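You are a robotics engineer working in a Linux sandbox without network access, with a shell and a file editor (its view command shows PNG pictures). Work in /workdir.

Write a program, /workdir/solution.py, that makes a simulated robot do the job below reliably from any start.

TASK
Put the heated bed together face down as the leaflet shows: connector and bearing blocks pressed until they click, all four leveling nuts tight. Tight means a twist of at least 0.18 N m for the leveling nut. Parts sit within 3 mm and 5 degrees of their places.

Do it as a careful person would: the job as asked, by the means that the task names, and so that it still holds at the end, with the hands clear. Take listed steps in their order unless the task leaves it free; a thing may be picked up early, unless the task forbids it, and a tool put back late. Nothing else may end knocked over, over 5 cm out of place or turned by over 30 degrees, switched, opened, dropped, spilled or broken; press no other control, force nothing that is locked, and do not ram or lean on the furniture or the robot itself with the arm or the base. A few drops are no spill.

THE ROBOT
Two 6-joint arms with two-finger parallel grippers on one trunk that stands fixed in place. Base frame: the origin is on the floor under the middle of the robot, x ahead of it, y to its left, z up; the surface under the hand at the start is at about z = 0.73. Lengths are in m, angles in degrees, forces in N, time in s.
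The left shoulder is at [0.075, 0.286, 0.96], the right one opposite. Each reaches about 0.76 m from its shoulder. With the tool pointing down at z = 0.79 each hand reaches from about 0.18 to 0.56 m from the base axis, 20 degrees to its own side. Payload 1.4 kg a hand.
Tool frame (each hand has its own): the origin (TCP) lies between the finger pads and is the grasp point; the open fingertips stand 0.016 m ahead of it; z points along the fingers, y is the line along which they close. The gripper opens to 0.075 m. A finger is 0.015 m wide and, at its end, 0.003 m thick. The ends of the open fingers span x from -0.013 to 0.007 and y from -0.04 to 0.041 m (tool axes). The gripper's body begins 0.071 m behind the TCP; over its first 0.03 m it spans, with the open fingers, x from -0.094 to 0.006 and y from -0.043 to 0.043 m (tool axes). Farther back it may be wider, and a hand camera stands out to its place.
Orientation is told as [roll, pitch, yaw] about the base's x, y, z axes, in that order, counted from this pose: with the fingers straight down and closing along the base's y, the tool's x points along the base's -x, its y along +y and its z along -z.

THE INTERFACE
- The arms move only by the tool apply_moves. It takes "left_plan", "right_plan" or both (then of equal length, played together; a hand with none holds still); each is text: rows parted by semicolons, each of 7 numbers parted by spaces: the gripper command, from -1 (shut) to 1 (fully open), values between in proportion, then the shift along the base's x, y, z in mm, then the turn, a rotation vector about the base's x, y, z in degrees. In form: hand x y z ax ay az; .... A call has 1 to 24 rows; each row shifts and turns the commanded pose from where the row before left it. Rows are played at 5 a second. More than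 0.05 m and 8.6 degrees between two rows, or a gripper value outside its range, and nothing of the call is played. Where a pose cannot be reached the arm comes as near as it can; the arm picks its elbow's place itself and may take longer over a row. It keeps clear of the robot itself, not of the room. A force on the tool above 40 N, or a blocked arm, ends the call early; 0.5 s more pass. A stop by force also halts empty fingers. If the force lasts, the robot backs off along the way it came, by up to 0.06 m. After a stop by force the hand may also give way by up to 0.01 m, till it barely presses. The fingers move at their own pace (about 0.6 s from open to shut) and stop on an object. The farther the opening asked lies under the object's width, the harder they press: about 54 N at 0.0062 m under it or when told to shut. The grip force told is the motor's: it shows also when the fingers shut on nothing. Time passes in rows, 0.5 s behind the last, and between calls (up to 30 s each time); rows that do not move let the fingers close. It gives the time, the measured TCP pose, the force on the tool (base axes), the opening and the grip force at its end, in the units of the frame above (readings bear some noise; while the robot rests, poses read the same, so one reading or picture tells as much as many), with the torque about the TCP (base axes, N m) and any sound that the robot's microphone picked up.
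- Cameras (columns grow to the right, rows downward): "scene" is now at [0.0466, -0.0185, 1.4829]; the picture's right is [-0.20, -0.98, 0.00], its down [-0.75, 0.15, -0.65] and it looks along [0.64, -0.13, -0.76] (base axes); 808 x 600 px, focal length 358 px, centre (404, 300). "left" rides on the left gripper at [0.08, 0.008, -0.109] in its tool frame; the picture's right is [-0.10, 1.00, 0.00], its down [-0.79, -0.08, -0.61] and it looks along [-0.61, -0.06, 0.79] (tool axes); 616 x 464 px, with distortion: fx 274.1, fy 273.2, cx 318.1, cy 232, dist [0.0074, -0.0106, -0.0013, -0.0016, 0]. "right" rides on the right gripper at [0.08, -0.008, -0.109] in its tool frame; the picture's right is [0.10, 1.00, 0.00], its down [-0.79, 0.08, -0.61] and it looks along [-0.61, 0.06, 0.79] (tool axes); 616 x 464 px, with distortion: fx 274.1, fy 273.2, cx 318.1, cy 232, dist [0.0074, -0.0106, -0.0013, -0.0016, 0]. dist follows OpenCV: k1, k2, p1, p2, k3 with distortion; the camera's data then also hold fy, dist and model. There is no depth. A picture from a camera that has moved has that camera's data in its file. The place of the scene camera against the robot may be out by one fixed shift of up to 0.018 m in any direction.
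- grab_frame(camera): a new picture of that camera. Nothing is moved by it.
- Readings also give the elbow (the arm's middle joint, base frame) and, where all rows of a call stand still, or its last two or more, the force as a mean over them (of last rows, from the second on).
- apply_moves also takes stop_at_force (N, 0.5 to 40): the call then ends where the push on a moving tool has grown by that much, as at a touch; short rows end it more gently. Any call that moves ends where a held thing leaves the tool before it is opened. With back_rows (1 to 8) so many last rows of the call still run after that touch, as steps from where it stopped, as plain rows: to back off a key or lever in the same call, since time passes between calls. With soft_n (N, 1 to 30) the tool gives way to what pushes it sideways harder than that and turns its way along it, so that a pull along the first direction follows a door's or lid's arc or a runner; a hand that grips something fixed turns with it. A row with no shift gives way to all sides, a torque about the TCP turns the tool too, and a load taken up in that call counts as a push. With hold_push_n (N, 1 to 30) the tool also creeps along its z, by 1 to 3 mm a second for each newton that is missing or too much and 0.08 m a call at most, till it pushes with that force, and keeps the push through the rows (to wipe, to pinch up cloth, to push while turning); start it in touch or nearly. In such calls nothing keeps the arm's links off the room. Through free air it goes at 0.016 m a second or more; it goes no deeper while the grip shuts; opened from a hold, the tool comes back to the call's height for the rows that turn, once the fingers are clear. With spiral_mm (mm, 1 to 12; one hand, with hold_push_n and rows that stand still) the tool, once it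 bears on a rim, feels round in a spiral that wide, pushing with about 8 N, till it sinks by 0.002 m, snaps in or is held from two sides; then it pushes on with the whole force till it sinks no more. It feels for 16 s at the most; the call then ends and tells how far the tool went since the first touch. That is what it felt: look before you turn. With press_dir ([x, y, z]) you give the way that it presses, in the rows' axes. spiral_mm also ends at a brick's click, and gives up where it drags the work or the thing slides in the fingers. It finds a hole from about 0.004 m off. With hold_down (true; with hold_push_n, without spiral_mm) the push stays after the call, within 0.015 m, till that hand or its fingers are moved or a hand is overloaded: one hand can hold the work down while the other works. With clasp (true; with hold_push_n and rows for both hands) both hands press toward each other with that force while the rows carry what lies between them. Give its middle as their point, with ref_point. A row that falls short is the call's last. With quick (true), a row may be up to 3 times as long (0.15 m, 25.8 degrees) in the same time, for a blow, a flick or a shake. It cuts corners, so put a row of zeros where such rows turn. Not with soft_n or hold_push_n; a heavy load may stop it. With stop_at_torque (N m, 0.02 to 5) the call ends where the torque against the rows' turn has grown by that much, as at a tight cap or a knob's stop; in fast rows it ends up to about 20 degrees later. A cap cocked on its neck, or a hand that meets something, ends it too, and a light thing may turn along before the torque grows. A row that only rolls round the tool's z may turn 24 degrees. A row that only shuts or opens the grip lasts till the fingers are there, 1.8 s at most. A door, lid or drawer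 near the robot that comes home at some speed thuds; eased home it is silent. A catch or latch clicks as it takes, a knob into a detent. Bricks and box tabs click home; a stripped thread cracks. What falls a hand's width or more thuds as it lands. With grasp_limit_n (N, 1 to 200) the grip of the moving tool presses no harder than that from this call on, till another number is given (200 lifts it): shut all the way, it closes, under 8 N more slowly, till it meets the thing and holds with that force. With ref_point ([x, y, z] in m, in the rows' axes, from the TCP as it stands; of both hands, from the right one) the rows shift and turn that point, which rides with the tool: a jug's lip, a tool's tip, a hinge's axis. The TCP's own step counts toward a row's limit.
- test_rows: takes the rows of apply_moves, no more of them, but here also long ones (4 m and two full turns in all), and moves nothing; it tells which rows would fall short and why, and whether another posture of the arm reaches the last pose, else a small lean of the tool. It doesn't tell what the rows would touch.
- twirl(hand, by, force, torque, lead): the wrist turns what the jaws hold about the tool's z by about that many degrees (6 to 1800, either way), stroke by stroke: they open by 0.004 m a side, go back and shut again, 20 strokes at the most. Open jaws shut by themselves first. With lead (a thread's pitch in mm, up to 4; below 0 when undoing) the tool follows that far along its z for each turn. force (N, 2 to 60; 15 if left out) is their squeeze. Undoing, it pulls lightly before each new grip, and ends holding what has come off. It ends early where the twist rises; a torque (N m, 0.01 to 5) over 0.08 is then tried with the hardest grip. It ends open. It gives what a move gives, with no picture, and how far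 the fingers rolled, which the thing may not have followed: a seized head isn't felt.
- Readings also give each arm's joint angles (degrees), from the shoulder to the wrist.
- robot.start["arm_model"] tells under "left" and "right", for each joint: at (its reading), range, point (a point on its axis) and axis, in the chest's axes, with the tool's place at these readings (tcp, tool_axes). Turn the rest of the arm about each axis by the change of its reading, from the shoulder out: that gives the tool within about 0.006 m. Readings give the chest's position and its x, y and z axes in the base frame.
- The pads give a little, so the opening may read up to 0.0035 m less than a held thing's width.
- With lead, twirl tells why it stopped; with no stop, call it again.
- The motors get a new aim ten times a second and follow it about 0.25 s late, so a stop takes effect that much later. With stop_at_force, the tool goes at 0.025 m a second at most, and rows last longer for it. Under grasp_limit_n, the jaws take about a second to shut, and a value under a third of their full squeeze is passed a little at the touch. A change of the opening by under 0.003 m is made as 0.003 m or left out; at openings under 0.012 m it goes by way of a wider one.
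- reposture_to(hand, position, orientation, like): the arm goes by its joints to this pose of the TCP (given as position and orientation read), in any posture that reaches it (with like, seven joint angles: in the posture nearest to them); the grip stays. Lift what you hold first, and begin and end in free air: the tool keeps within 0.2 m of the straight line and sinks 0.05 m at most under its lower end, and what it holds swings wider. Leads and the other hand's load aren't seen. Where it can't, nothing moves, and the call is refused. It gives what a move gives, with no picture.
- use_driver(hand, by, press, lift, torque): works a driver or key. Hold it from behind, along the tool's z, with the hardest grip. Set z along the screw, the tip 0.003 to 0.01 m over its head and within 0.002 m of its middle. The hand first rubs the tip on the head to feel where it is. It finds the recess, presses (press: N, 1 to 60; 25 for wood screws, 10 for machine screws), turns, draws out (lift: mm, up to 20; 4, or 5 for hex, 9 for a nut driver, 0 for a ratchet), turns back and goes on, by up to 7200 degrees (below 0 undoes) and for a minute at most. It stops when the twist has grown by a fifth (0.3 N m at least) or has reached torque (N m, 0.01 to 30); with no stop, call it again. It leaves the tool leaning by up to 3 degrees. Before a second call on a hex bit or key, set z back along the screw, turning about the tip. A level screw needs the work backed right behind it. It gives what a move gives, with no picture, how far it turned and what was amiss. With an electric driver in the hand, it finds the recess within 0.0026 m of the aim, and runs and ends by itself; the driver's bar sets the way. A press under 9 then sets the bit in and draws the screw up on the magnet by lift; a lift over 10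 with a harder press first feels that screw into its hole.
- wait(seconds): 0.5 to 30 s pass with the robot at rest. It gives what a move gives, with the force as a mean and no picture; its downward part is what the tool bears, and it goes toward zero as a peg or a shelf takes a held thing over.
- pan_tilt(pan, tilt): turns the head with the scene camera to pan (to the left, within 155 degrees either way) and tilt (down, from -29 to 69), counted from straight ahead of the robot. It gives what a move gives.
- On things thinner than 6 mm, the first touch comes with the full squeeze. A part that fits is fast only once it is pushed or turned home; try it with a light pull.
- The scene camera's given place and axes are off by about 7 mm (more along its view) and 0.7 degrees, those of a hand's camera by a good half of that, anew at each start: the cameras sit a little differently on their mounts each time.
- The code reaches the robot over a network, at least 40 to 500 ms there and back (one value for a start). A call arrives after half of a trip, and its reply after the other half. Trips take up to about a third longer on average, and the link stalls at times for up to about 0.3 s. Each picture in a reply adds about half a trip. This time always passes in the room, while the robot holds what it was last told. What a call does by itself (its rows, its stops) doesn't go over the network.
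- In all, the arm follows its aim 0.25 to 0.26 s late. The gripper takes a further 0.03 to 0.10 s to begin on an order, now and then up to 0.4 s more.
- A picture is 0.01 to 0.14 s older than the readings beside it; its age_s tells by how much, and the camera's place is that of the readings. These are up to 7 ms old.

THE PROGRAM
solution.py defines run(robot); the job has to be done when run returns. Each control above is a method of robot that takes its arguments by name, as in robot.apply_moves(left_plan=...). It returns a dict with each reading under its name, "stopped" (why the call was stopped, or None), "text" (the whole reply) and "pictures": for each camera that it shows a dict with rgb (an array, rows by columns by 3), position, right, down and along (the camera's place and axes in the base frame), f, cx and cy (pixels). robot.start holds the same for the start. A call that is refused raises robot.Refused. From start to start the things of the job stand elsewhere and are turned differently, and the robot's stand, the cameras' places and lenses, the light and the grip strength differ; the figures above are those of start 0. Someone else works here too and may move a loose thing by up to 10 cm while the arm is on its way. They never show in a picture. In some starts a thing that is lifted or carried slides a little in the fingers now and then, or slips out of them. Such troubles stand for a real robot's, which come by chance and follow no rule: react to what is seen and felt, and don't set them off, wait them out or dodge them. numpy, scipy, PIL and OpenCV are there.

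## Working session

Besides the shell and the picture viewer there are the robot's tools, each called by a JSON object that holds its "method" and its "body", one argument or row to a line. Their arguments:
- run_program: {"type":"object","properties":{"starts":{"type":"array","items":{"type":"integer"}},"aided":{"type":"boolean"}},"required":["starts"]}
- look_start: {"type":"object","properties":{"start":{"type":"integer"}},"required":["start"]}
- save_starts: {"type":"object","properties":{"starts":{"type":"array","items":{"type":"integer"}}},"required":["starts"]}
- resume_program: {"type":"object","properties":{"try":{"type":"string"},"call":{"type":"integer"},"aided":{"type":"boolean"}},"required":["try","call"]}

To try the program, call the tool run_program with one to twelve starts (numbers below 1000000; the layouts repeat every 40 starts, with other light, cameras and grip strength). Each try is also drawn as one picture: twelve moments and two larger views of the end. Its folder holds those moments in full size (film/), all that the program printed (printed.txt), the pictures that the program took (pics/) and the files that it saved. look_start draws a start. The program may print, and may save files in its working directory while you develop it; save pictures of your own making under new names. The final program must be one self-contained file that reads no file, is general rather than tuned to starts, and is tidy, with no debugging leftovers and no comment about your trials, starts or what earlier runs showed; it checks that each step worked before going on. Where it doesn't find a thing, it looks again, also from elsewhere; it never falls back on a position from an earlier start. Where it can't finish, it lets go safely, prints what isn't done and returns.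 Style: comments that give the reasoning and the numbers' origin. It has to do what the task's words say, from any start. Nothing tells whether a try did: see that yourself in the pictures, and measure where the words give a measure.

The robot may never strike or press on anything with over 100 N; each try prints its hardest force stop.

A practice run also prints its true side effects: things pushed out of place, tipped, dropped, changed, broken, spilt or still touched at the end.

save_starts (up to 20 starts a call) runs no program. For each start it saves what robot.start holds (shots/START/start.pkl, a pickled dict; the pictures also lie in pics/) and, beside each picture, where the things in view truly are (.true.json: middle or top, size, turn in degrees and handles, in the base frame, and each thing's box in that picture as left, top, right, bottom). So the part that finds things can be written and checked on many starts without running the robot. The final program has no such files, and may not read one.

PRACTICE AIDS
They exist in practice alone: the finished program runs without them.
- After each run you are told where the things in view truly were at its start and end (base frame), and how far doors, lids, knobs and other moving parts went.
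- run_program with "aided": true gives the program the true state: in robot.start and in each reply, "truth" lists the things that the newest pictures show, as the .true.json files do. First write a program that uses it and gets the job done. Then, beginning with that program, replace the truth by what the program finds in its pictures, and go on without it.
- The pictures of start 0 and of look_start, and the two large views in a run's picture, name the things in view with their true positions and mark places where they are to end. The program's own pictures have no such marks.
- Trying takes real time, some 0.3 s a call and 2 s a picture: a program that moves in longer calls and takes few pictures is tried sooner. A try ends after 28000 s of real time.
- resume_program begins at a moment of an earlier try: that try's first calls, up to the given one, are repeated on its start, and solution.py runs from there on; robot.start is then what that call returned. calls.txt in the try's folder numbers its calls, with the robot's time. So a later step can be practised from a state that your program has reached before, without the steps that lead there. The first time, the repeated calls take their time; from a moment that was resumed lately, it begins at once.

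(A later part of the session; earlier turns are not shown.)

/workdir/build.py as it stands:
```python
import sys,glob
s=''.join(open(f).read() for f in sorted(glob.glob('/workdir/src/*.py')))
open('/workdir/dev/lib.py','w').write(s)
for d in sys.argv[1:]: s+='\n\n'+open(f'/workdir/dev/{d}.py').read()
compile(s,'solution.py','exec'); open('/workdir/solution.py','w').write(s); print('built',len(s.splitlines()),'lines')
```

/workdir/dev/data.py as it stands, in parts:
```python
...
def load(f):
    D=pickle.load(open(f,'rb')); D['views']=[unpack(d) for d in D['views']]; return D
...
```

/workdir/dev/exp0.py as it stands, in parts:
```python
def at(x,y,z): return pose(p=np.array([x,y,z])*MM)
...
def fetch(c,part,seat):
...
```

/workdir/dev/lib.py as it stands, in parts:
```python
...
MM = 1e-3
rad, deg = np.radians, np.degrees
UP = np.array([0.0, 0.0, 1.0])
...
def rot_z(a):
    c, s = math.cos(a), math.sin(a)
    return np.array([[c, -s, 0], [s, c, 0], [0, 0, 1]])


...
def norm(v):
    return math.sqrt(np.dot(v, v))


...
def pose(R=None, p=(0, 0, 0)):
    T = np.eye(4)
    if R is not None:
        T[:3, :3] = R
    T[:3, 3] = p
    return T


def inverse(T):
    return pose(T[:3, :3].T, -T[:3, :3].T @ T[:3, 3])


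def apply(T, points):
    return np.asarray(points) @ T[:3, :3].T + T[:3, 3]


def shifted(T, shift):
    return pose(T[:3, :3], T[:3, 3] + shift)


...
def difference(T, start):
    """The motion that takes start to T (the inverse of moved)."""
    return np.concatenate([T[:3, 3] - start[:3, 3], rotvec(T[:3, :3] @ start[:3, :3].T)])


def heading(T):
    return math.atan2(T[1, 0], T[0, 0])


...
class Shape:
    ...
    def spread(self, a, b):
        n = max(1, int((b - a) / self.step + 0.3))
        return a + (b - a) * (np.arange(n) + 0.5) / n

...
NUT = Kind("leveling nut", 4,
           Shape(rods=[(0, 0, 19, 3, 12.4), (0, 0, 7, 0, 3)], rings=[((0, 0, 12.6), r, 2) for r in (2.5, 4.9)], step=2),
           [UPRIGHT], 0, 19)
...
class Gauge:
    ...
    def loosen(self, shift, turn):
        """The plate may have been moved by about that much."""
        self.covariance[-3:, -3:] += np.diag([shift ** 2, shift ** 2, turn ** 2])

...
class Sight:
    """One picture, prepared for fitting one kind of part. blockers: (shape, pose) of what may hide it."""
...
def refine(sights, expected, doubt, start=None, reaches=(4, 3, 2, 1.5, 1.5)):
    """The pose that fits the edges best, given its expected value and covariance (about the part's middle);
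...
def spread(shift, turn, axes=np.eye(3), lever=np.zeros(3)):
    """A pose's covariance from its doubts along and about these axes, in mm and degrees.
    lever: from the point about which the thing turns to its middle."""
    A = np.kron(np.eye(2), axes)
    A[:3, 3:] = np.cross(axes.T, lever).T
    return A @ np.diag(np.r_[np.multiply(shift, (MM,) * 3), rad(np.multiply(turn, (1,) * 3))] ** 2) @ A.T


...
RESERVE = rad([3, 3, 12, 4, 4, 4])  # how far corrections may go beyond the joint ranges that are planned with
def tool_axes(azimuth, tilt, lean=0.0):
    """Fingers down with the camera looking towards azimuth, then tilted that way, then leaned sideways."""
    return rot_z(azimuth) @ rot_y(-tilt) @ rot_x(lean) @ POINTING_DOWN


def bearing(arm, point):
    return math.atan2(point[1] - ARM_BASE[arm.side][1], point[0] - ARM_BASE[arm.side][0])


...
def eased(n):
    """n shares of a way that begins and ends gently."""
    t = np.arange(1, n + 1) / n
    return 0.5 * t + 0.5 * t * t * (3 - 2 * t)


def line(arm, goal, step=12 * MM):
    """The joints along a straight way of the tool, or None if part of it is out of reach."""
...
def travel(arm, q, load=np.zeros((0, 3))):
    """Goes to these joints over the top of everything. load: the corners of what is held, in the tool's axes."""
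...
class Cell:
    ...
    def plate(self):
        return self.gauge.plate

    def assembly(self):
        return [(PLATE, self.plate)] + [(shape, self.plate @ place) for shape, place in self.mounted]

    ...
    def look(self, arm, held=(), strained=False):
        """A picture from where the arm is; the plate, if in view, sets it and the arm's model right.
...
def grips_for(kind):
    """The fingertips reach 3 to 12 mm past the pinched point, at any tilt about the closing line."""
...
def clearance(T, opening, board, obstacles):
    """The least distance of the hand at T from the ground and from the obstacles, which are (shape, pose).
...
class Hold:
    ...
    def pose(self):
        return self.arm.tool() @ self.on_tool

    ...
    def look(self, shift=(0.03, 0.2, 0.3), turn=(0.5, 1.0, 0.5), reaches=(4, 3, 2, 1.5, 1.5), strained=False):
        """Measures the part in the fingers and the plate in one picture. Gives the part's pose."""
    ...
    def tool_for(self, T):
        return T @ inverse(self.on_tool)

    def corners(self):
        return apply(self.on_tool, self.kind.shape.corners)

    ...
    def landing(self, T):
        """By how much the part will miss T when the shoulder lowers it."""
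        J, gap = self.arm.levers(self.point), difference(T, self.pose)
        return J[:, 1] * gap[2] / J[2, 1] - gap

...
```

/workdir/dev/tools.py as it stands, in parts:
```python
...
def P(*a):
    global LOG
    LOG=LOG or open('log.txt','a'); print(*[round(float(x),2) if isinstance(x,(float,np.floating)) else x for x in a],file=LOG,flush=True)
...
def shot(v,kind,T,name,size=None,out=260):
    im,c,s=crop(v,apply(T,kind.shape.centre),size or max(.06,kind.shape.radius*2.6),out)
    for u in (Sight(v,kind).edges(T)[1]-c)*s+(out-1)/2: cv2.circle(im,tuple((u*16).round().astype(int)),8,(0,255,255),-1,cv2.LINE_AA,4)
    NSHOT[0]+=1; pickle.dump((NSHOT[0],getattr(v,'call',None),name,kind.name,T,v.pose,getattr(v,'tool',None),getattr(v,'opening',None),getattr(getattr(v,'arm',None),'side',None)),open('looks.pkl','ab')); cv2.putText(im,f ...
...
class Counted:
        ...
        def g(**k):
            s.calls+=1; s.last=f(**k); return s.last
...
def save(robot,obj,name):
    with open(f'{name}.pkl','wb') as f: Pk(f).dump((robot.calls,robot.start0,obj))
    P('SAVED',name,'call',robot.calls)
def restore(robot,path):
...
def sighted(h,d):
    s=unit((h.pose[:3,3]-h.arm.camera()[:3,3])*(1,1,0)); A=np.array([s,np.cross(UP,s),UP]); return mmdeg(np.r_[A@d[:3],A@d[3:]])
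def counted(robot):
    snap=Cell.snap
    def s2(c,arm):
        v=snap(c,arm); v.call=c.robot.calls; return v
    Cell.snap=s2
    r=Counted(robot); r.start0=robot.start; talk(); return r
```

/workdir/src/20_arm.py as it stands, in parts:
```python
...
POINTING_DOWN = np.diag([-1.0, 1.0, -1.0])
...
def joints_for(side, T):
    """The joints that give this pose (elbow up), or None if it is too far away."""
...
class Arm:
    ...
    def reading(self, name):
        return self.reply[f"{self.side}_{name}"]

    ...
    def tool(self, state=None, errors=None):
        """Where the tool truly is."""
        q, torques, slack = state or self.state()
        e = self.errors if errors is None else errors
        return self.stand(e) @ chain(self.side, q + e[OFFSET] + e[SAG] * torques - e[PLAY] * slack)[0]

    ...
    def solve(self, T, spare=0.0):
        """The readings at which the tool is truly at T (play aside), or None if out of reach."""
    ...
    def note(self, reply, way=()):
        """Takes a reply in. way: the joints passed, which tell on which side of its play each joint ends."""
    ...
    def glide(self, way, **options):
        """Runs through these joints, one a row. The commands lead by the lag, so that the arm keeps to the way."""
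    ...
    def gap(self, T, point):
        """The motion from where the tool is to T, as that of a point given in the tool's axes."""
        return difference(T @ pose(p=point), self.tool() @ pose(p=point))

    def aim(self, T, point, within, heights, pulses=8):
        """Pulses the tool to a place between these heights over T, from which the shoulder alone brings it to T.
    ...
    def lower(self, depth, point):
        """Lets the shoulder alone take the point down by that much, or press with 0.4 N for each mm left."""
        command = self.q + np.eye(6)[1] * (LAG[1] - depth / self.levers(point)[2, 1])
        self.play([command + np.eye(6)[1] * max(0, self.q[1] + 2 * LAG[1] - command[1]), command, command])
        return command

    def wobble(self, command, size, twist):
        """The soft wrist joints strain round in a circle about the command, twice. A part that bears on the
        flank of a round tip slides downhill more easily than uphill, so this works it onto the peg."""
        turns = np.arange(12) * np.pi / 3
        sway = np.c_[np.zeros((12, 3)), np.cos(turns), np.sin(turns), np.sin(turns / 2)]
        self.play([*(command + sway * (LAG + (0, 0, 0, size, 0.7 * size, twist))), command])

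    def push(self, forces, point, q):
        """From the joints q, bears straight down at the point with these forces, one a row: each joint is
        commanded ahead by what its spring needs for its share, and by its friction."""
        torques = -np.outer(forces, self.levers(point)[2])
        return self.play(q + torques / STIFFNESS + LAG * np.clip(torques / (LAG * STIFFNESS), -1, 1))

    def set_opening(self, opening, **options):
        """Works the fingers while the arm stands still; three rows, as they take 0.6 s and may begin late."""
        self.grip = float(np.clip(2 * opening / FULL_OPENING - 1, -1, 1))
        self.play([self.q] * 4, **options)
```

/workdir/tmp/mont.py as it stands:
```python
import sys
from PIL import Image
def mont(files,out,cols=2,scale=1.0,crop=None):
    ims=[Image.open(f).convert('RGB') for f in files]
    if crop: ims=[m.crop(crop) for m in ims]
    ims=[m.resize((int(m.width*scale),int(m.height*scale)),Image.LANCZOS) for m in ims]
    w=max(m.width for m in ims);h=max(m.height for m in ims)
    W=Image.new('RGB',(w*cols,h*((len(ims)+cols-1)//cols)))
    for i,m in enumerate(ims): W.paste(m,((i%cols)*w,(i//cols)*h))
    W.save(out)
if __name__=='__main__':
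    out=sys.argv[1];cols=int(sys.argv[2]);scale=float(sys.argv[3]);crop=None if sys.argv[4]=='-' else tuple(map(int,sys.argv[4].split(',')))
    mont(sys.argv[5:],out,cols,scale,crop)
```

View /workdir/tmp/m.jpg

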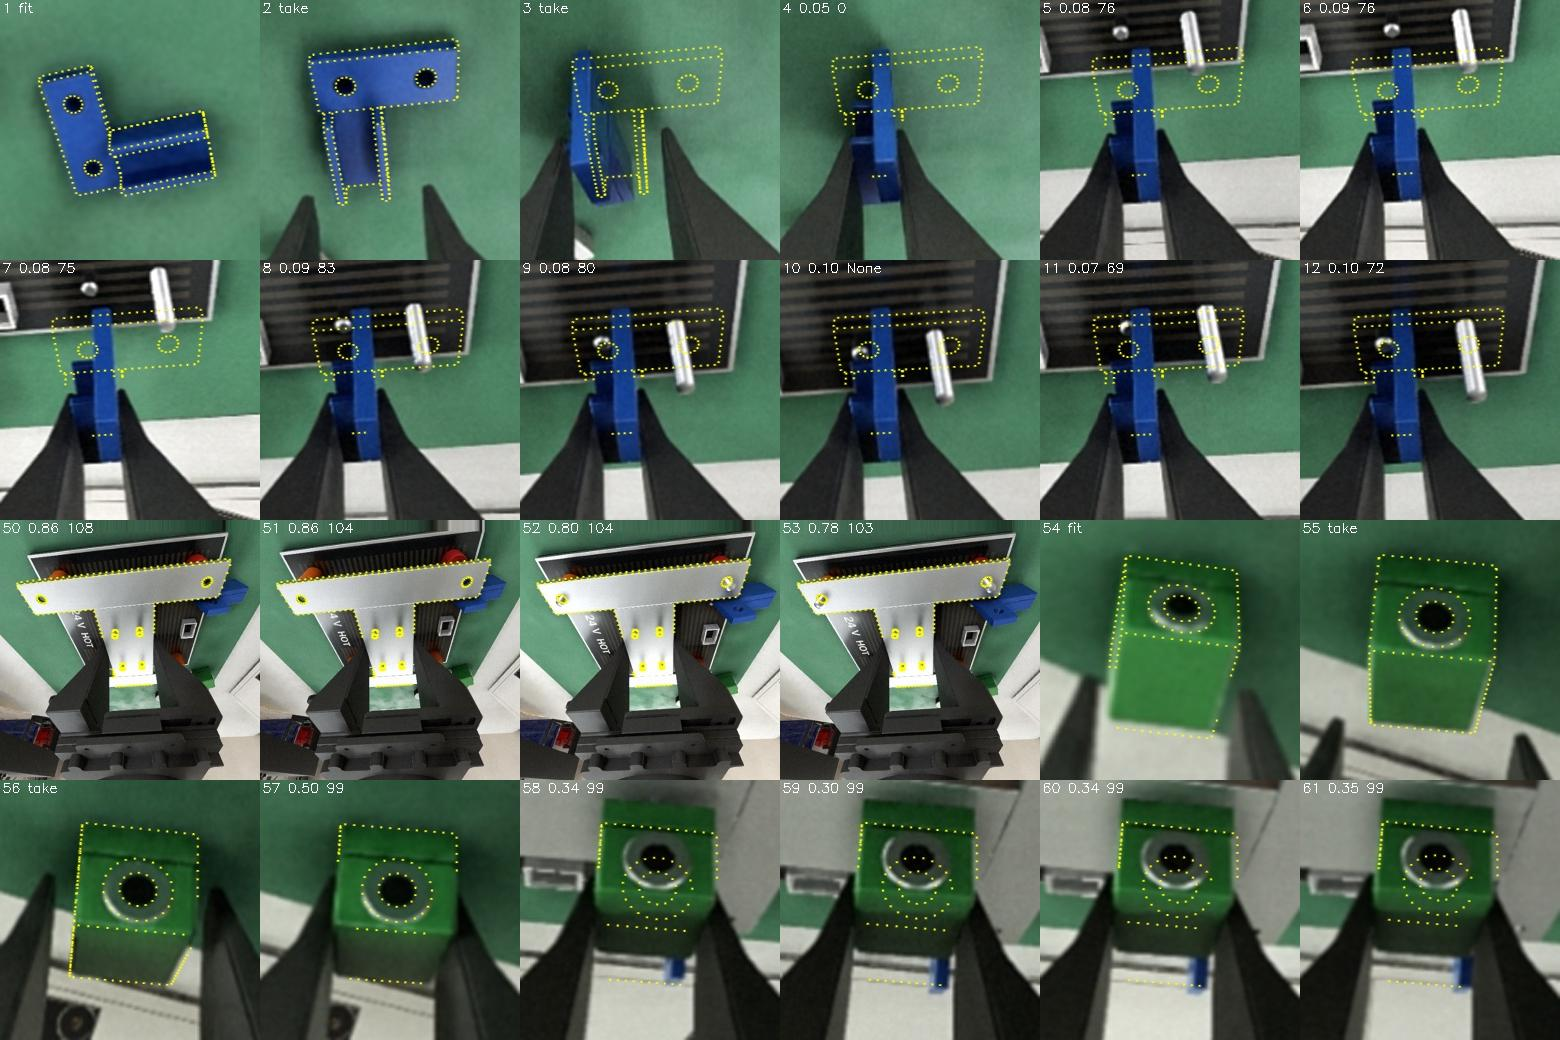

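```bash
cd /workdir; sed -n 50,60p runs/019_start8/calls.txt | cut -c1-260; head -5 runs/019_start8/pulses.txt;  python3 - <<'E'
import pickle,sys
sys.path.insert(0,'dev'); from lib import *
np.set_printoptions(precision=1,suppress=True)
f=open(f'runs/019_start8/looks.pkl','rb'); L=[pickle.load(f) for i in range(4)]
for l in L[1:]: print(l[1],l[2],(inverse(l[6])@l[4]@np.array([.022,.022,.008,1]))[:3]*1e3,l[7])
E
cat > dev/expH.py <<'E'
def tr(c,robot,arm):
    T=robot.grab_frame(camera=arm.side)['truth']; p=arm.tool()[:3,3]
    return [(t['name'][-5:],t['centre'],t['yaw'],t['tilt']) for t in T if 'size' in t and ('plate' in t['name'] or ('nut' in t['name'] and norm(t['centre']-p)<.04))]
def run(robot):
    robot=counted(robot); c=restore(robot,'/workdir/runs/019_start30/blocks.pkl')
    g0=grips_for
    class Pl(Planner): pass
    V=[g for g in grips_for(NUT) if g.tool[2,2]<-.999]
    globals()['grips_for']=lambda k: V
    part=min((p for p in c.loose if p.kind is NUT),key=lambda p:norm(p.centre-(.318,-.227,.748)))
    seat=at(55,-55,22); h,seat=fetch(c,part,seat); arm=h.arm
    travel(arm,arm.solve(h.tool_for(shifted(c.plate@seat,14*MM*UP))),h.corners())
    for i in range(3):
        h.look(); h.aim(shifted(c.plate@seat,8.5*MM*UP),(.6*MM,rad(1.5),rad(30)))
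    h.look(); P('land',sighted(h,h.landing(shifted(c.plate@seat,8.5*MM*UP))))
    cmd=arm.lower(h.pose[2,3]-(c.plate@seat)[2,3]-8.5*MM+10*MM,h.point)
    P('low',sighted(h,difference(h.look(strained=True),c.plate@seat)),arm.reading('force'),tr(c,robot,arm))
    for s in rad([1.2,2.5]): arm.wobble(cmd,s,s/2)
    P('wob',sighted(h,difference(h.look(strained=True),c.plate@seat)),arm.reading('force'),tr(c,robot,arm))
    save(robot,(c,h,seat),'nut')
    for i in range(8):
        r=robot.twirl(hand=arm.side,by=180 if i<4 else 360,force=15,lead=1.0); arm.note(r)
        P('twirl',i,r['time'],sighted(h,difference(h.pose,c.plate@seat)),deg(arm.q),arm.opening,arm.reading('force'),arm.reading('wrist_torque'),tr(c,robot,arm))
        v=c.look(arm,strained=True); shot(v,NUT,h.pose,'tw')
E
python3 build.py tools exp0 expH
```

```text
50 97.8 s apply_moves
51 100.2 s apply_moves
52 100.2 s grab_frame
53 101.9 s apply_moves
54 103.0 s apply_moves
55 104.2 s apply_moves
56 104.3 s grab_frame
57 105.7 s apply_moves
58 107.1 s apply_moves
59 107.1 s grab_frame
60 109.0 s apply_moves
left 0.0 -0.493 0.0 0.0 0.0 0.0 -0.259 -0.711 0.033 -0.048 0.126 0.018 0.8 2.45 1.6 1.1 0.9 1.0 -6.615 30.18 120.776 32.279 8.681 95.481
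left 0.0 0.0 0.0 0.0 0.605 0.0 -0.016 0.028 -0.033 -0.046 0.559 -0.087 0.8 2.37 1.6 1.1 0.9 1.0 -6.875 29.469 120.809 32.231 8.807 95.498
left 0.0 0.0 0.0 -0.599 -0.519 0.352 0.08 -0.005 0.147 -0.736 -0.432 0.427 0.8 2.37 1.6 1.1 0.9 1.0 -22.739 65.76 43.055 61.159 1.306 24.49
left 0.0 0.0 0.0 0.0 -0.248 0.0 -0.056 -0.022 0.026 -0.014 -0.274 0.088 0.8 2.37 1.6 1.03 0.953 1.0 -22.659 65.755 43.202 60.423 0.873 24.916
left 0.0 0.0 0.0 0.0 0.0 -0.566 -0.026 -0.033 0.064 -0.02 -0.014 -0.583 0.8 2.37 1.6 1.03 0.932 1.0 -22.715 65.733 43.228 60.409 0.6 25.004
52 take [ 4.9 -2.9 40.4] 0.03
56 take [-0.2  1.  13.5] 0.03
59 0.05 0 [-0.1  0.4 13.2] 0.0124
built 1734 lines
```

{"method": "resume_program", "body": {
  "try": "019_start30",
  "call": 436,
  "aided": true
}}

```text
start 30: the program ran to its end; ended at 890 s after 61 calls; force stops 0; side effects: hotbed nut4 is still touched; picture: runs/020_start30/film.png
truly, at the start (base frame, m): heated bed plate middle [0.455, 0.0, 0.76], turned -90.0 degrees; strain relief middle [0.281, 0.241, 0.744], turned 46.0 degrees; tall bed spacer middle [0.265, 0.089, 0.739], turned -40.0 degrees; tall bed spacer middle [0.336, 0.072, 0.751], turned -176.0 degrees; short bed spacer middle [0.444, 0.317, 0.748], turned 71.0 degrees; tall bed spacer middle [0.497, 0.11, 0.751], turned 34.0 degrees; bed carriage middle [0.502, 0.215, 0.756], turned -90.0 degrees; heater connector middle [0.338, 0.203, 0.748], turned 80.0 degrees; linear bearing block middle [0.34, -0.007, 0.754], turned -136.0 degrees; linear bearing block middle [0.54, -0.244, 0.754], turned 12.0 degrees; leveling nut middle [0.517, -0.168, 0.748], turned 51.0 degrees; leveling nut middle [0.336, -0.313, 0.748], turned -11.0 degrees; leveling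 nut middle [0.571, -0.078, 0.748], turned 173.0 degrees; leveling nut middle [0.318, -0.227, 0.748], turned 7.0 degrees; green work board middle [0.44, 0.0, 0.74], turned -90.0 degrees
truly, at the end (base frame, m): heated bed plate middle [0.447, 0.011, 0.76], turned -98.0 degrees; strain relief middle [0.522, 0.044, 0.755], turned -100.0 degrees; tall bed spacer middle [0.4, 0.073, 0.758], turned 1.0 degrees; tall bed spacer middle [0.413, 0.113, 0.751], turned 174.0 degrees; short bed spacer middle [0.509, 0.058, 0.76], turned 44.0 degrees; tall bed spacer middle [0.494, -0.051, 0.758], turned 12.0 degrees; bed carriage middle [0.447, 0.011, 0.772], turned -98.0 degrees; heater connector middle [0.338, 0.204, 0.748], turned 80.0 degrees; linear bearing block middle [0.45, 0.032, 0.784], turned -99.0 degrees; linear bearing block middle [0.456, 0.002, 0.786], turned 81.0 degrees; leveling nut middle [0.517, -0.168, 0.748], turned 51.0 degrees; leveling nut middle [0.336, -0.313, 0.748], turned -11.0 degrees; leveling nut middle [0.571, -0.078, 0.748], turned 173.0 degrees; leveling nut middle [0.385, -0.036, 0.781], turned -17.0 degrees; green work board middle [0.44, 0.0, 0.74], turned -90.0 degrees; orange cloth middle [0.428, 0.516, 0.748], its own corners [[0.534, 0.539, 0.731], [0.427, 0.546, 0.731], [0.362, 0.446, 0.744], [0.47, 0.571, 0.732]], 25% lying open
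```

```bash
cd /workdir; cat runs/020_start30/log.txt | sed 's/  */ /g; s/\[ /[/g' | cut -c1-420; python3 tmp/mont.py tmp/m.jpg 6 1 - runs/020_start30/s/*.jpg
```

```text
located leveling nut 0.7
===== leveling nut True 0.19 s cost 1.91 right tilt 0.0 [0. 0. 18.7] [34.73 50.67 75.36 52.73 -0.59 -17.96]
take leveling nut 0.68 [-0.44 1.87 0.01 0.17 0.01 0.11] 0
take leveling nut 0.57 [-0.08 -0.44 0.01 0.48 -0.2 -0.61] 99
 shut 36.4 32.1 0.55 [0.43 0.2 -0.9 0.32 0.06 -0.04]
land [0.24 -0.43 0. 0.78 -0.19 -2.18]
low [1.07 -0.58 4.61 0.84 0.06 -1.87] [-0.2, 0.8, 4.8] [('plate', [0.454, 0.0, 0.761], -90.0, 0), ('g nut', [0.399, -0.055, 0.782], -62.0, 0)]
wob [1.02 -0.04 4.59 0.79 -0.3 -2.45] [-2.3, -1.8, 4.0] [('plate', [0.454, 0.0, 0.76], -90.0, 0), ('g nut', [0.399, -0.055, 0.782], -63.0, 0)]
SAVED nut call 473
TEXT 760.8 ['fingers rolled: 180.0', 'strokes: 2']
twirl 0 760.8 [-12.66 1.32 -0.51 -5.79 0.41 -57.46] [31.82 49.29 78.98 55.78 1. -71.41] 0.06 [1.2, 1.0, 1.7] [0.01, -0.1, -0.02] [('plate', [0.451, 0.003, 0.76], -93.0, 0), ('g nut', [0.393, -0.049, 0.782], 128.0, 0)]
TEXT 803.5 ['heard: pop', 'fingers rolled: 140.0', 'strokes: 3', 'stopped: it has come off its thread and is still held']
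twirl 1 803.5 [-9.82 15.86 3.88 -0.87 1.07 -15.88] [35.88 50.77 74.69 54.69 -0.58 -33.79] 0.04 [0.2, 0.6, 1.4] [-0.03, 0.03, 0.0] [('plate', [0.45, 0.01, 0.76], -96.0, 0), ('g nut', [0.39, -0.039, 0.782], -5.0, 0)]
TEXT 855.1 ['fingers rolled: 180.0', 'strokes: 5']
twirl 2 855.1 [4.44 15.75 9.66 -0.02 1.6 8.1 ] [37.56 53.95 67.33 59.11 -0.5 -11.49] 0.07 [-2.8, -1.9, -0.3] [-0.03, -0.01, 0.06] [('plate', [0.45, 0.007, 0.76], -95.0, 0), ('g nut', [0.39, -0.043, 0.781], 150.0, 0)]
TEXT 877.6 ['fingers rolled: 180.0', 'strokes: 3']
twirl 3 877.6 [9.84 22.39 9.69 0.5 2.21 11.93] [38.64 56.08 63.41 61.53 -0.17 -8.72] 0.06 [-2.5, -2.4, -0.3] [0.0, -0.01, 0.06] [('plate', [0.448, 0.011, 0.76], -98.0, 0), ('g nut', [0.386, -0.036, 0.781], -25.0, 0)]
TEXT 881.2 ['fingers rolled: 0.0', 'strokes: 0', 'stopped: the grip shut on nothing']
twirl 4 881.2 [19.41 19.93 10.83 -0.65 0.25 12.07] [38.5 56.08 62.68 60.2 -1.19 -8.6 ] 0.02 [2.2, 1.1, 0.0] [0.0, 0.0, 0.0] [('plate', [0.447, 0.011, 0.76], -98.0, 0), ('g nut', [0.385, -0.036, 0.781], -18.0, 0)]
TEXT 884.1 ['fingers rolled: 0.0', 'strokes: 0', 'stopped: the jaws are shut, and hold nothing']
twirl 5 884.1 [21.64 19.76 10.45 -0.79 -0.25 12.05] [38.52 56.08 62.68 59.7 -1.31 -8.61] 0.0 [-0.5, 0.6, 0.1] [-0.01, -0.03, -0.02] [('plate', [0.447, 0.011, 0.76], -98.0, 0), ('g nut', [0.385, -0.036, 0.781], -17.0, 0)]
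TEXT 886.9 ['fingers rolled: 0.0', 'strokes: 0', 'stopped: the jaws are shut, and hold nothing']
twirl 6 886.9 [21.63 19.74 10.39 -0.8 -0.25 12.06] [38.51 56.09 62.68 59.7 -1.31 -8.61] 0.0 [1.0, -0.1, -0.1] [0.03, -0.05, -0.02] [('plate', [0.447, 0.011, 0.76], -98.0, 0), ('g nut', [0.385, -0.036, 0.781], -17.0, 0)]
TEXT 889.9 ['fingers rolled: 0.0', 'strokes: 0', 'stopped: the jaws are shut, and hold nothing']
twirl 7 889.9 [21.63 19.74 10.39 -0.8 -0.25 12.06] [38.51 56.09 62.68 59.7 -1.31 -8.61] 0.0 [0.7, -0.7, 0.3] [0.0, 0.0, 0.04] [('plate', [0.447, 0.011, 0.76], -98.0, 0), ('g nut', [0.385, -0.036, 0.781], -17.0, 0)]
```

View /workdir/tmp/m.jpg

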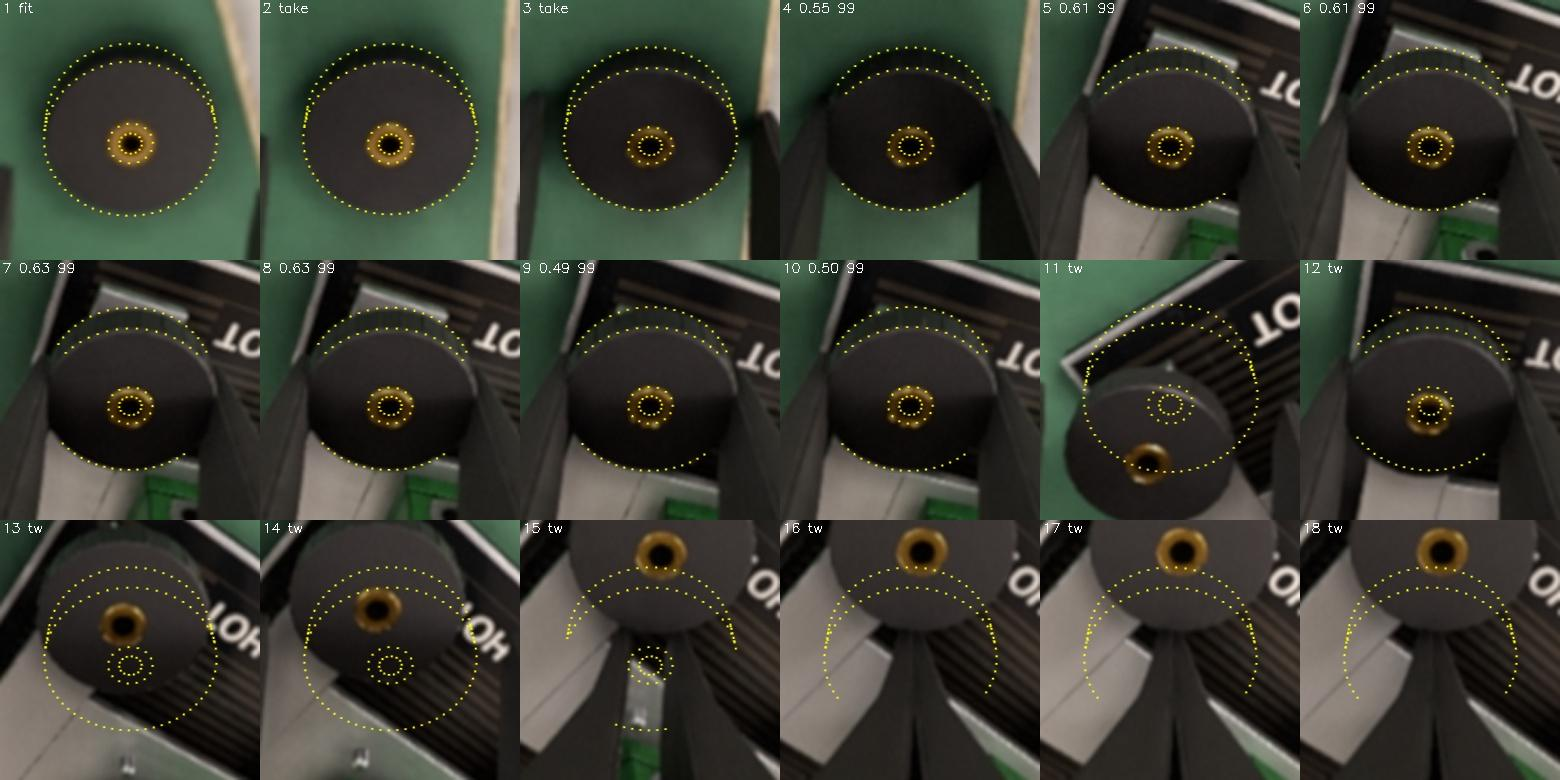

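```bash
cd /workdir
cat > dev/expI.py <<'E'
def tr(c,robot,arm):
    T=robot.grab_frame(camera=arm.side)['truth']; p=arm.tool()[:3,3]
    return [(t['centre'],t['yaw'],t['tilt']) for t in T if 'size' in t and ('plate' in t['name'] or ('nut' in t['name'] and norm(t['centre']-p)<.04))]
def about(centre,angle): return pose(p=centre)@pose(rot_z(angle))@pose(p=-centre)
def nut_pose(c,seat,z,az,tilt):
    R=tool_axes(az,tilt); return pose(R,(c.plate@seat)[:3,3]+(z+7.7*MM)*UP-12*MM*R[:,2])
def run(robot):
    robot=counted(robot); c,h,seat=restore(robot,'/workdir/runs/020_start30/nut.pkl'); arm=h.arm; z=4.6*MM
    def turn(angle,drop,**o):
        T=arm.tool(); C=(c.plate@seat)[:3,3]; n=int(abs(angle)/rad(5.5))+1
        way=[arm.solve(shifted(about(C,angle*t)@T,-drop*min(1,4*t)*UP),-RESERVE) for t in eased(n)]
        ok=arm.glide(way,**o); cq=joints_for(arm.side,arm.command)
        P(' turned',ok,deg(difference(arm.tool(),T)[5]),'lag',deg(cq-arm.q),arm.reading('force'),arm.reading('wrist_torque'),'off',(apply(arm.tool(),apply(inverse(T),C))-C)*1e3)
        return ok
    turn(-rad(70),3*MM)
    P([t for t in robot.grab_frame(camera=arm.side)['truth'] if 'nut' in t['name']][:1])
    b=bearing(arm,(c.plate@seat)[:3,3]); tilt=rad(15); obs=c.assembly()
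    P('room',[(a,round(1e3*clearance(nut_pose(c,seat,0,b+rad(a),tilt),.05,c.board,obs)),arm.solve(nut_pose(c,seat,0,b+rad(a),tilt)) is not None) for a in range(-105,106,15)])
    arm.set_opening(.05,grasp_limit_n=12); arm.glide(line(arm,shifted(arm.tool(),30*MM*UP)))
    hi,lo=b+rad(80),b-rad(80)
    travel(arm,arm.solve(shifted(nut_pose(c,seat,z,hi,tilt),30*MM*UP))); c.look(arm); arm.glide(line(arm,nut_pose(c,seat,z,hi,tilt),6*MM))
    for i in range(24):
        c.gauge.loosen(1.5*MM,rad(1.5)); v=c.look(arm,[(NUT.shape,shifted(c.plate@seat,z*UP))])
        T,sc=refine([Sight(v,NUT)],shifted(c.plate@seat,z*UP),spread((.3,.3,1),.5),None,(6,4,3,2,1.5)); shot(v,NUT,T,f'{sc:.2f} {v.on_plate}')
        d=difference(T,c.plate@seat); z=d[2]
        P(i,arm.reply['time'],'nut',d[:3]*1e3,sc,v.on_plate,'gap',arm.gap(nut_pose(c,seat,z,hi,tilt),np.zeros(3))[:3]*1e3,tr(c,robot,arm))
        if i in (8,12,16): save(robot,(c,h,seat,z),f'n{i}')
        arm.set_opening(0)
        ok=turn(lo-hi,1.5*MM,stop_at_torque=.2)
        az=heading(arm.tool()@pose(POINTING_DOWN)); az=b+(az-b+np.pi)%(2*np.pi)-np.pi
        if not ok:
            P('STOP',tr(c,robot,arm)); save(robot,(c,h,seat,z),f'stop{i}')
            if z<1*MM: break
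        arm.set_opening(.05)
        n=int((hi-az)/rad(6))+1
        arm.glide([arm.solve(nut_pose(c,seat,z,az+(hi-az)*t,tilt),-RESERVE) for t in eased(n)])
E
python3 build.py tools exp0 expI
```

```text
built 1746 lines
```

{"method": "resume_program", "body": {
  "try": "020_start30",
  "call": 473,
  "aided": true
}}

```text
start 30: the program ran to its end; ended at 1205 s after 197 calls; force stops 0; side effects: hotbed nut4 is still touched; picture: runs/021_start30/film.png
truly, at the start (base frame, m): heated bed plate middle [0.455, 0.0, 0.76], turned -90.0 degrees; strain relief middle [0.281, 0.241, 0.744], turned 46.0 degrees; tall bed spacer middle [0.265, 0.089, 0.739], turned -40.0 degrees; tall bed spacer middle [0.336, 0.072, 0.751], turned -176.0 degrees; short bed spacer middle [0.444, 0.317, 0.748], turned 71.0 degrees; tall bed spacer middle [0.497, 0.11, 0.751], turned 34.0 degrees; bed carriage middle [0.502, 0.215, 0.756], turned -90.0 degrees; heater connector middle [0.338, 0.203, 0.748], turned 80.0 degrees; linear bearing block middle [0.34, -0.007, 0.754], turned -136.0 degrees; linear bearing block middle [0.54, -0.244, 0.754], turned 12.0 degrees; leveling nut middle [0.517, -0.168, 0.748], turned 51.0 degrees; leveling nut middle [0.336, -0.313, 0.748], turned -11.0 degrees; leveling nut middle [0.571, -0.078, 0.748], turned 173.0 degrees; leveling nut middle [0.318, -0.227, 0.748], turned 7.0 degrees; green work board middle [0.44, 0.0, 0.74], turned -90.0 degrees
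truly, at the end (base frame, m): heated bed plate middle [0.453, -0.001, 0.76], turned -91.0 degrees; strain relief middle [0.524, 0.041, 0.755], turned -93.0 degrees; tall bed spacer middle [0.399, 0.055, 0.758], turned 8.0 degrees; tall bed spacer middle [0.413, 0.113, 0.751], turned 174.0 degrees; short bed spacer middle [0.509, 0.054, 0.76], turned 51.0 degrees; bed carriage middle [0.453, -0.001, 0.772], turned -91.0 degrees; heater connector middle [0.338, 0.203, 0.748], turned 80.0 degrees; linear bearing block middle [0.452, 0.02, 0.785], turned -92.0 degrees; linear bearing block middle [0.452, -0.024, 0.783], turned 91.0 degrees; leveling nut middle [0.517, -0.168, 0.748], turned 51.0 degrees; leveling nut middle [0.336, -0.313, 0.748], turned -11.0 degrees; leveling nut middle [0.571, -0.078, 0.748], turned 173.0 degrees; leveling nut middle [0.397, -0.055, 0.774], turned 120.0 degrees; green work board middle [0.44, 0.0, 0.74], turned -90.0 degrees; orange cloth middle [0.428, 0.516, 0.748], its own corners [[0.534, 0.539, 0.731], [0.427, 0.546, 0.731], [0.362, 0.446, 0.744], [0.47, 0.571, 0.732]], 25% lying open; heated bed leaflet middle [0.741, -0.098, 0.863], turned -95.0 degrees
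```

```bash
cd /workdir; cat runs/021_start30/log.txt | sed 's/  */ /g; s/\[ /[/g' | cut -c1-300; python3 tmp/mont.py tmp/m.jpg 8 0.8 - runs/021_start30/s/*.jpg
```

```text
 turned True -69.13 lag [-0.11 -0.78 0.99 -0.93 0.25 -1.54] [1.5, 0.9, 1.9] [0.03, -0.18, 0.05] off [1.92 -1.71 -0.16]
[{'name': 'leveling nut', 'centre': [0.517, -0.168, 0.748], 'size': [0.038, 0.038, 0.013], 'yaw': 51.0, 'tilt': 0, 'foot_top_z': [0.742, 0.755]}]
room [(-105, 3, True), (-90, 4, True), (-75, 5, True), (-60, 5, True), (-45, 10, True), (-30, 12, True), (-15, 8, True), (0, 6, True), (15, 4, True), (30, 3, True), (45, 2, True), (60, 2, True), (75, 2, True), (90, 2, True), (105, 5, True)]
0 760.3 nut [-0.1 0.08 5.22] 0.57 99 gap [-1.96 1.85 0.93] [([0.454, 0.0, 0.76], -90.0, 0), ([0.399, -0.055, 0.782], -132.0, 0)]
 turned True -159.57 lag [0.44 1.62 -1.39 1.44 -0.15 -1.21] [-1.8, -1.4, -0.2] [-0.13, 0.17, 0.09] off [1.66 -1.5 -0.54]
1 778.4 nut [0.1 0.19 5.09] 0.59 99 gap [3.81 -1.91 -0.32] [([0.454, 0.0, 0.76], -90.0, 0), ([0.399, -0.055, 0.782], 69.0, 0)]
 turned True -159.4 lag [-0.18 1.28 -0.81 0.53 -0.12 -1.2 ] [-3.5, -2.1, 0.4] [0.1, -0.04, 0.05] off [-0.22 -1.41 -0.74]
2 798.1 nut [0.02 0.06 4.65] 0.57 99 gap [2.19 0.65 -0.36] [([0.454, 0.0, 0.76], -90.0, 0), ([0.399, -0.055, 0.781], -91.0, 0)]
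 turned True -159.65 lag [0.21 1.5 -1.14 0.81 -0.77 -1. ] [-2.1, -1.9, 1.2] [0.01, -0.01, 0.07] off [-1.12 -0.17 -0.45]
3 817.1 nut [0.03 0.16 4.06] 0.58 99 gap [1.93 0.82 -0.69] [([0.454, 0.0, 0.76], -90.0, 0), ([0.399, -0.055, 0.781], 109.0, 0)]
 turned True -159.72 lag [0.31 1.32 -0.81 0.41 -0.79 -0.98] [-2.3, -1.3, 0.1] [0.03, -0.02, 0.03] off [-1.14 -0.51 -0.43]
4 835.7 nut [-0.11 0.08 3.83] 0.59 99 gap [2.04 -0.69 0.59] [([0.454, 0.0, 0.76], -90.0, 0), ([0.398, -0.055, 0.781], -51.0, 0)]
 turned True -159.43 lag [0.21 1.58 -1.31 1.09 -0.91 -1.23] [-2.0, -2.0, 1.2] [-0.01, 0.11, 0.05] off [-1.2 0.36 -0.55]
5 854.8 nut [0. 0.09 3.4 ] 0.6 99 gap [1.85 -0.5 0.51] [([0.454, -0.001, 0.76], -90.0, 0), ([0.398, -0.055, 0.78], 149.0, 0)]
 turned True -159.65 lag [0.3 1.36 -0.97 0.8 -1.14 -1.04] [-3.1, -2.6, 1.6] [0.07, -0.02, 0.07] off [-1.14 0.9 -0.77]
6 873.6 nut [-0.02 0.09 3.29] 0.6 99 gap [2.29 -0.01 1.03] [([0.453, -0.001, 0.76], -90.0, 0), ([0.398, -0.055, 0.78], -11.0, 0)]
 turned True -159.53 lag [0.2 1.42 -1.1 0.78 -0.96 -1.11] [-1.9, -2.1, 1.5] [-0.04, 0.09, 0.06] off [-1.72 0.32 -0.85]
7 893.4 nut [-0.13 -0.03 3.06] 0.59 99 gap [1.53 -0.2 0.07] [([0.453, -0.001, 0.76], -91.0, 0), ([0.398, -0.055, 0.78], -170.0, 0)]
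 turned True -159.35 lag [0.16 1.33 -0.99 0.73 -1.06 -1.25] [-2.3, -3.0, -0.3] [0.12, -0.03, 0.05] off [-2.03 0.86 -1.07]
8 912.5 nut [0.04 0. 2.78] 0.6 99 gap [1.19 -0.68 0.67] [([0.453, -0.001, 0.76], -91.0, 0), ([0.398, -0.055, 0.779], 32.0, 0)]
SAVED n8 call 547
 turned True -159.53 lag [0.24 1.16 -0.69 0.5 -1.2 -1.14] [-2.2, -3.0, 1.5] [0.13, -0.07, 0.05] off [-1.5 1.07 -1.08]
9 931.5 nut [-0.08 0.16 1.95] 0.61 99 gap [0.74 -1.04 0.56] [([0.453, -0.001, 0.76], -91.0, 0), ([0.398, -0.056, 0.779], -127.0, 0)]
 turned True -159.37 lag [0.02 1.34 -0.92 0.65 -1.15 -1.26] [-2.2, -1.2, 0.9] [-0.13, 0.19, 0.05] off [-1.95 0.95 -0.73]
10 950.8 nut [-0.06 -0.05 1.71] 0.59 99 gap [1.23 -0.74 0.66] [([0.453, -0.001, 0.76], -90.0, 0), ([0.398, -0.056, 0.779], 73.0, 0)]
 turned True -159.35 lag [0.16 1.1 -0.52 0.24 -0.96 -1.25] [-2.1, -1.0, 1.9] [-0.07, 0.12, 0.05] off [-1.66 0.73 -0.83]
11 969.7 nut [-0.04 -0.1 1.49] 0.6 99 gap [0.74 0.34 0.87] [([0.453, -0.001, 0.76], -91.0, 0), ([0.398, -0.056, 0.778], -86.0, 0)]
 turned True -159.54 lag [0.27 1.33 -0.97 1.04 -0.75 -1.18] [-1.9, -1.5, 1.3] [-0.07, 0.21, 0.02] off [0.45 0.29 -0.94]
12 988.3 nut [-0.05 0.09 1.03] 0.62 99 gap [1.87 -1.57 -0.51] [([0.453, -0.001, 0.76], -91.0, 0), ([0.398, -0.056, 0.778], 115.0, 0)]
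SAVED n12 call 579
 turned True -159.08 lag [-0.14 1.32 -0.97 0.85 -0.86 -1.52] [-2.3, -2.5, 1.4] [-0.06, 0.04, 0.1] off [-1.26 0.49 -1.06]
13 1007.6 nut [0.02 -0.11 0.87] 0.61 99 gap [1.73 -1.36 1.52] [([0.453, -0.001, 0.76], -91.0, 0), ([0.397, -0.056, 0.777], -45.0, 0)]
 turned True -159.19 lag [0.02 0.99 -0.39 0.21 -1.02 -1.46] [-1.6, -3.0, 0.8] [0.01, 0.06, 0.04] off [-1.37 0.65 -1.08]
14 1027.0 nut [0.01 0.16 0.83] 0.61 99 gap [0.16 -1.29 0.38] [([0.453, -0.001, 0.76], -91.0, 0), ([0.397, -0.056, 0.777], 156.0, 0)]
 turned True -159.77 lag [0.09 1.32 -0.93 0.89 -1.18 -0.8 ] [-2.3, -2.2, -0.4] [0.07, -0.01, 0.09] off [-1.03 2.06 -0.86]
15 1045.2 nut [0.04 0.24 0.45] 0.61 99 gap [1.53 -1.51 0.29] [([0.453, -0.001, 0.76], -91.0, 0), ([0.397, -0.056, 0.777], -4.0, 0)]
 turned True -159.65 lag [-0.31 1.33 -1.03 0.92 -0.82 -0.89] [-2.1, -1.1, 1.0] [0.04, 0.0, 0.11] off [-1.06 1.02 -1.22]
16 1064.1 nut [0.09 0.22 0.32] 0.62 99 gap [0.66 -1.51 0.73] [([0.453, -0.001, 0.76], -91.0, 0), ([0.397, -0.056, 0.776], -164.0, 0)]
SAVED n16 call 611
 turned True -159.34 lag [0. 1.12 -0.57 0.46 -1.16 -1.37] [-2.5, -1.6, 1.3] [-0.1, 0.09, 0.07] off [-1.03 0.9 -0.92]
17 1083.9 nut [0.15 0.33 0.39] 0.61 99 gap [0.19 -0.53 1.31] [([0.453, -0.001, 0.76], -91.0, 0), ([0.397, -0.056, 0.776], 36.0, 0)]
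 turned True -159.58 lag [0.05 1.1 -0.51 0.31 -1.25 -1.05] [-1.7, -2.4, 1.3] [-0.1, 0.04, 0.05] off [-1.55 1.54 -0.78]
18 1103.2 nut [0.11 0.43 0.34] 0.62 99 gap [1.14 -2.09 0.31] [([0.453, -0.001, 0.76], -91.0, 0), ([0.397, -0.056, 0.776], -123.0, 0)]
 turned True -159.41 lag [-0.14 1.4 -1.13 1. -0.86 -1.25] [-2.6, -1.2, 0.1] [-0.11, 0.09, 0.08] off [-0.91 0.19 -1.07]
19 1121.7 nut [0.05 0.4 -0.04] 0.6 99 gap [0.63 -0.65 0.16] [([0.453, -0.001, 0.76], -91.0, 0), ([0.397, -0.056, 0.775], 79.0, 0)]
 turned True -159.37 lag [0.26 1.3 -0.73 0.71 -1.31 -1.32] [-2.3, -3.1, 1.2] [0.07, -0.01, 0.06] off [-0.81 1.72 -0.28]
20 1140.6 nut [0.16 0.26 -2.18] 0.6 99 gap [0.83 -0.3 -1.43] [([0.453, -0.001, 0.76], -91.0, 0), ([0.397, -0.056, 0.775], -80.0, 0)]
 turned True -159.31 lag [0.16 1.14 -0.62 0.47 -1.3 -1.4 ] [-3.4, -3.9, 1.0] [0.14, -0.12, 0.06] off [-1.44 1.06 -0.94]
21 1159.4 nut [-0.05 0.07 -2.06] 0.59 99 gap [0.97 -1.85 0.87] [([0.453, -0.001, 0.76], -91.0, 0), ([0.397, -0.055, 0.775], 121.0, 0)]
 turned True -159.11 lag [-0.1 1.05 -0.43 0.15 -1.12 -1.52] [-2.8, -2.3, 2.0] [0.07, 0.0, 0.05] off [-1.9 0.72 -0.86]
22 1177.7 nut [-0.04 0.03 -2.2 ] 0.59 99 gap [-0.56 -3.13 0.85] [([0.453, -0.001, 0.76], -91.0, 0), ([0.397, -0.055, 0.774], -37.0, 0)]
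 turned True -159.4 lag [0.17 1.34 -0.97 1.18 -1.07 -1.19] [-2.1, -2.6, 0.7] [-0.02, 0.08, 0.07] off [-0.05 2.03 -0.85]
23 1195.9 nut [-0.11 0.01 -2.56] 0.59 99 gap [1.08 -1.9 -0.18] [([0.453, -0.001, 0.76], -91.0, 0), ([0.398, -0.055, 0.774], 164.0, 0)]
TEXT 1204.6 ['stopped in row 23 (right hand): the held thing left the tool; the commanded pose is now the measured one']
 turned False -124.58 lag [0.03 0.02 -0.03 0.02 -0.07 -0.03] [1.7, -1.5, -0.9] [0.05, -0.05, 0.06] off [17.86 0.55 -0.98]
STOP [([0.453, -0.001, 0.76], -91.0, 0), ([0.397, -0.055, 0.774], 120.0, 0)]
SAVED stop23 call 670
```

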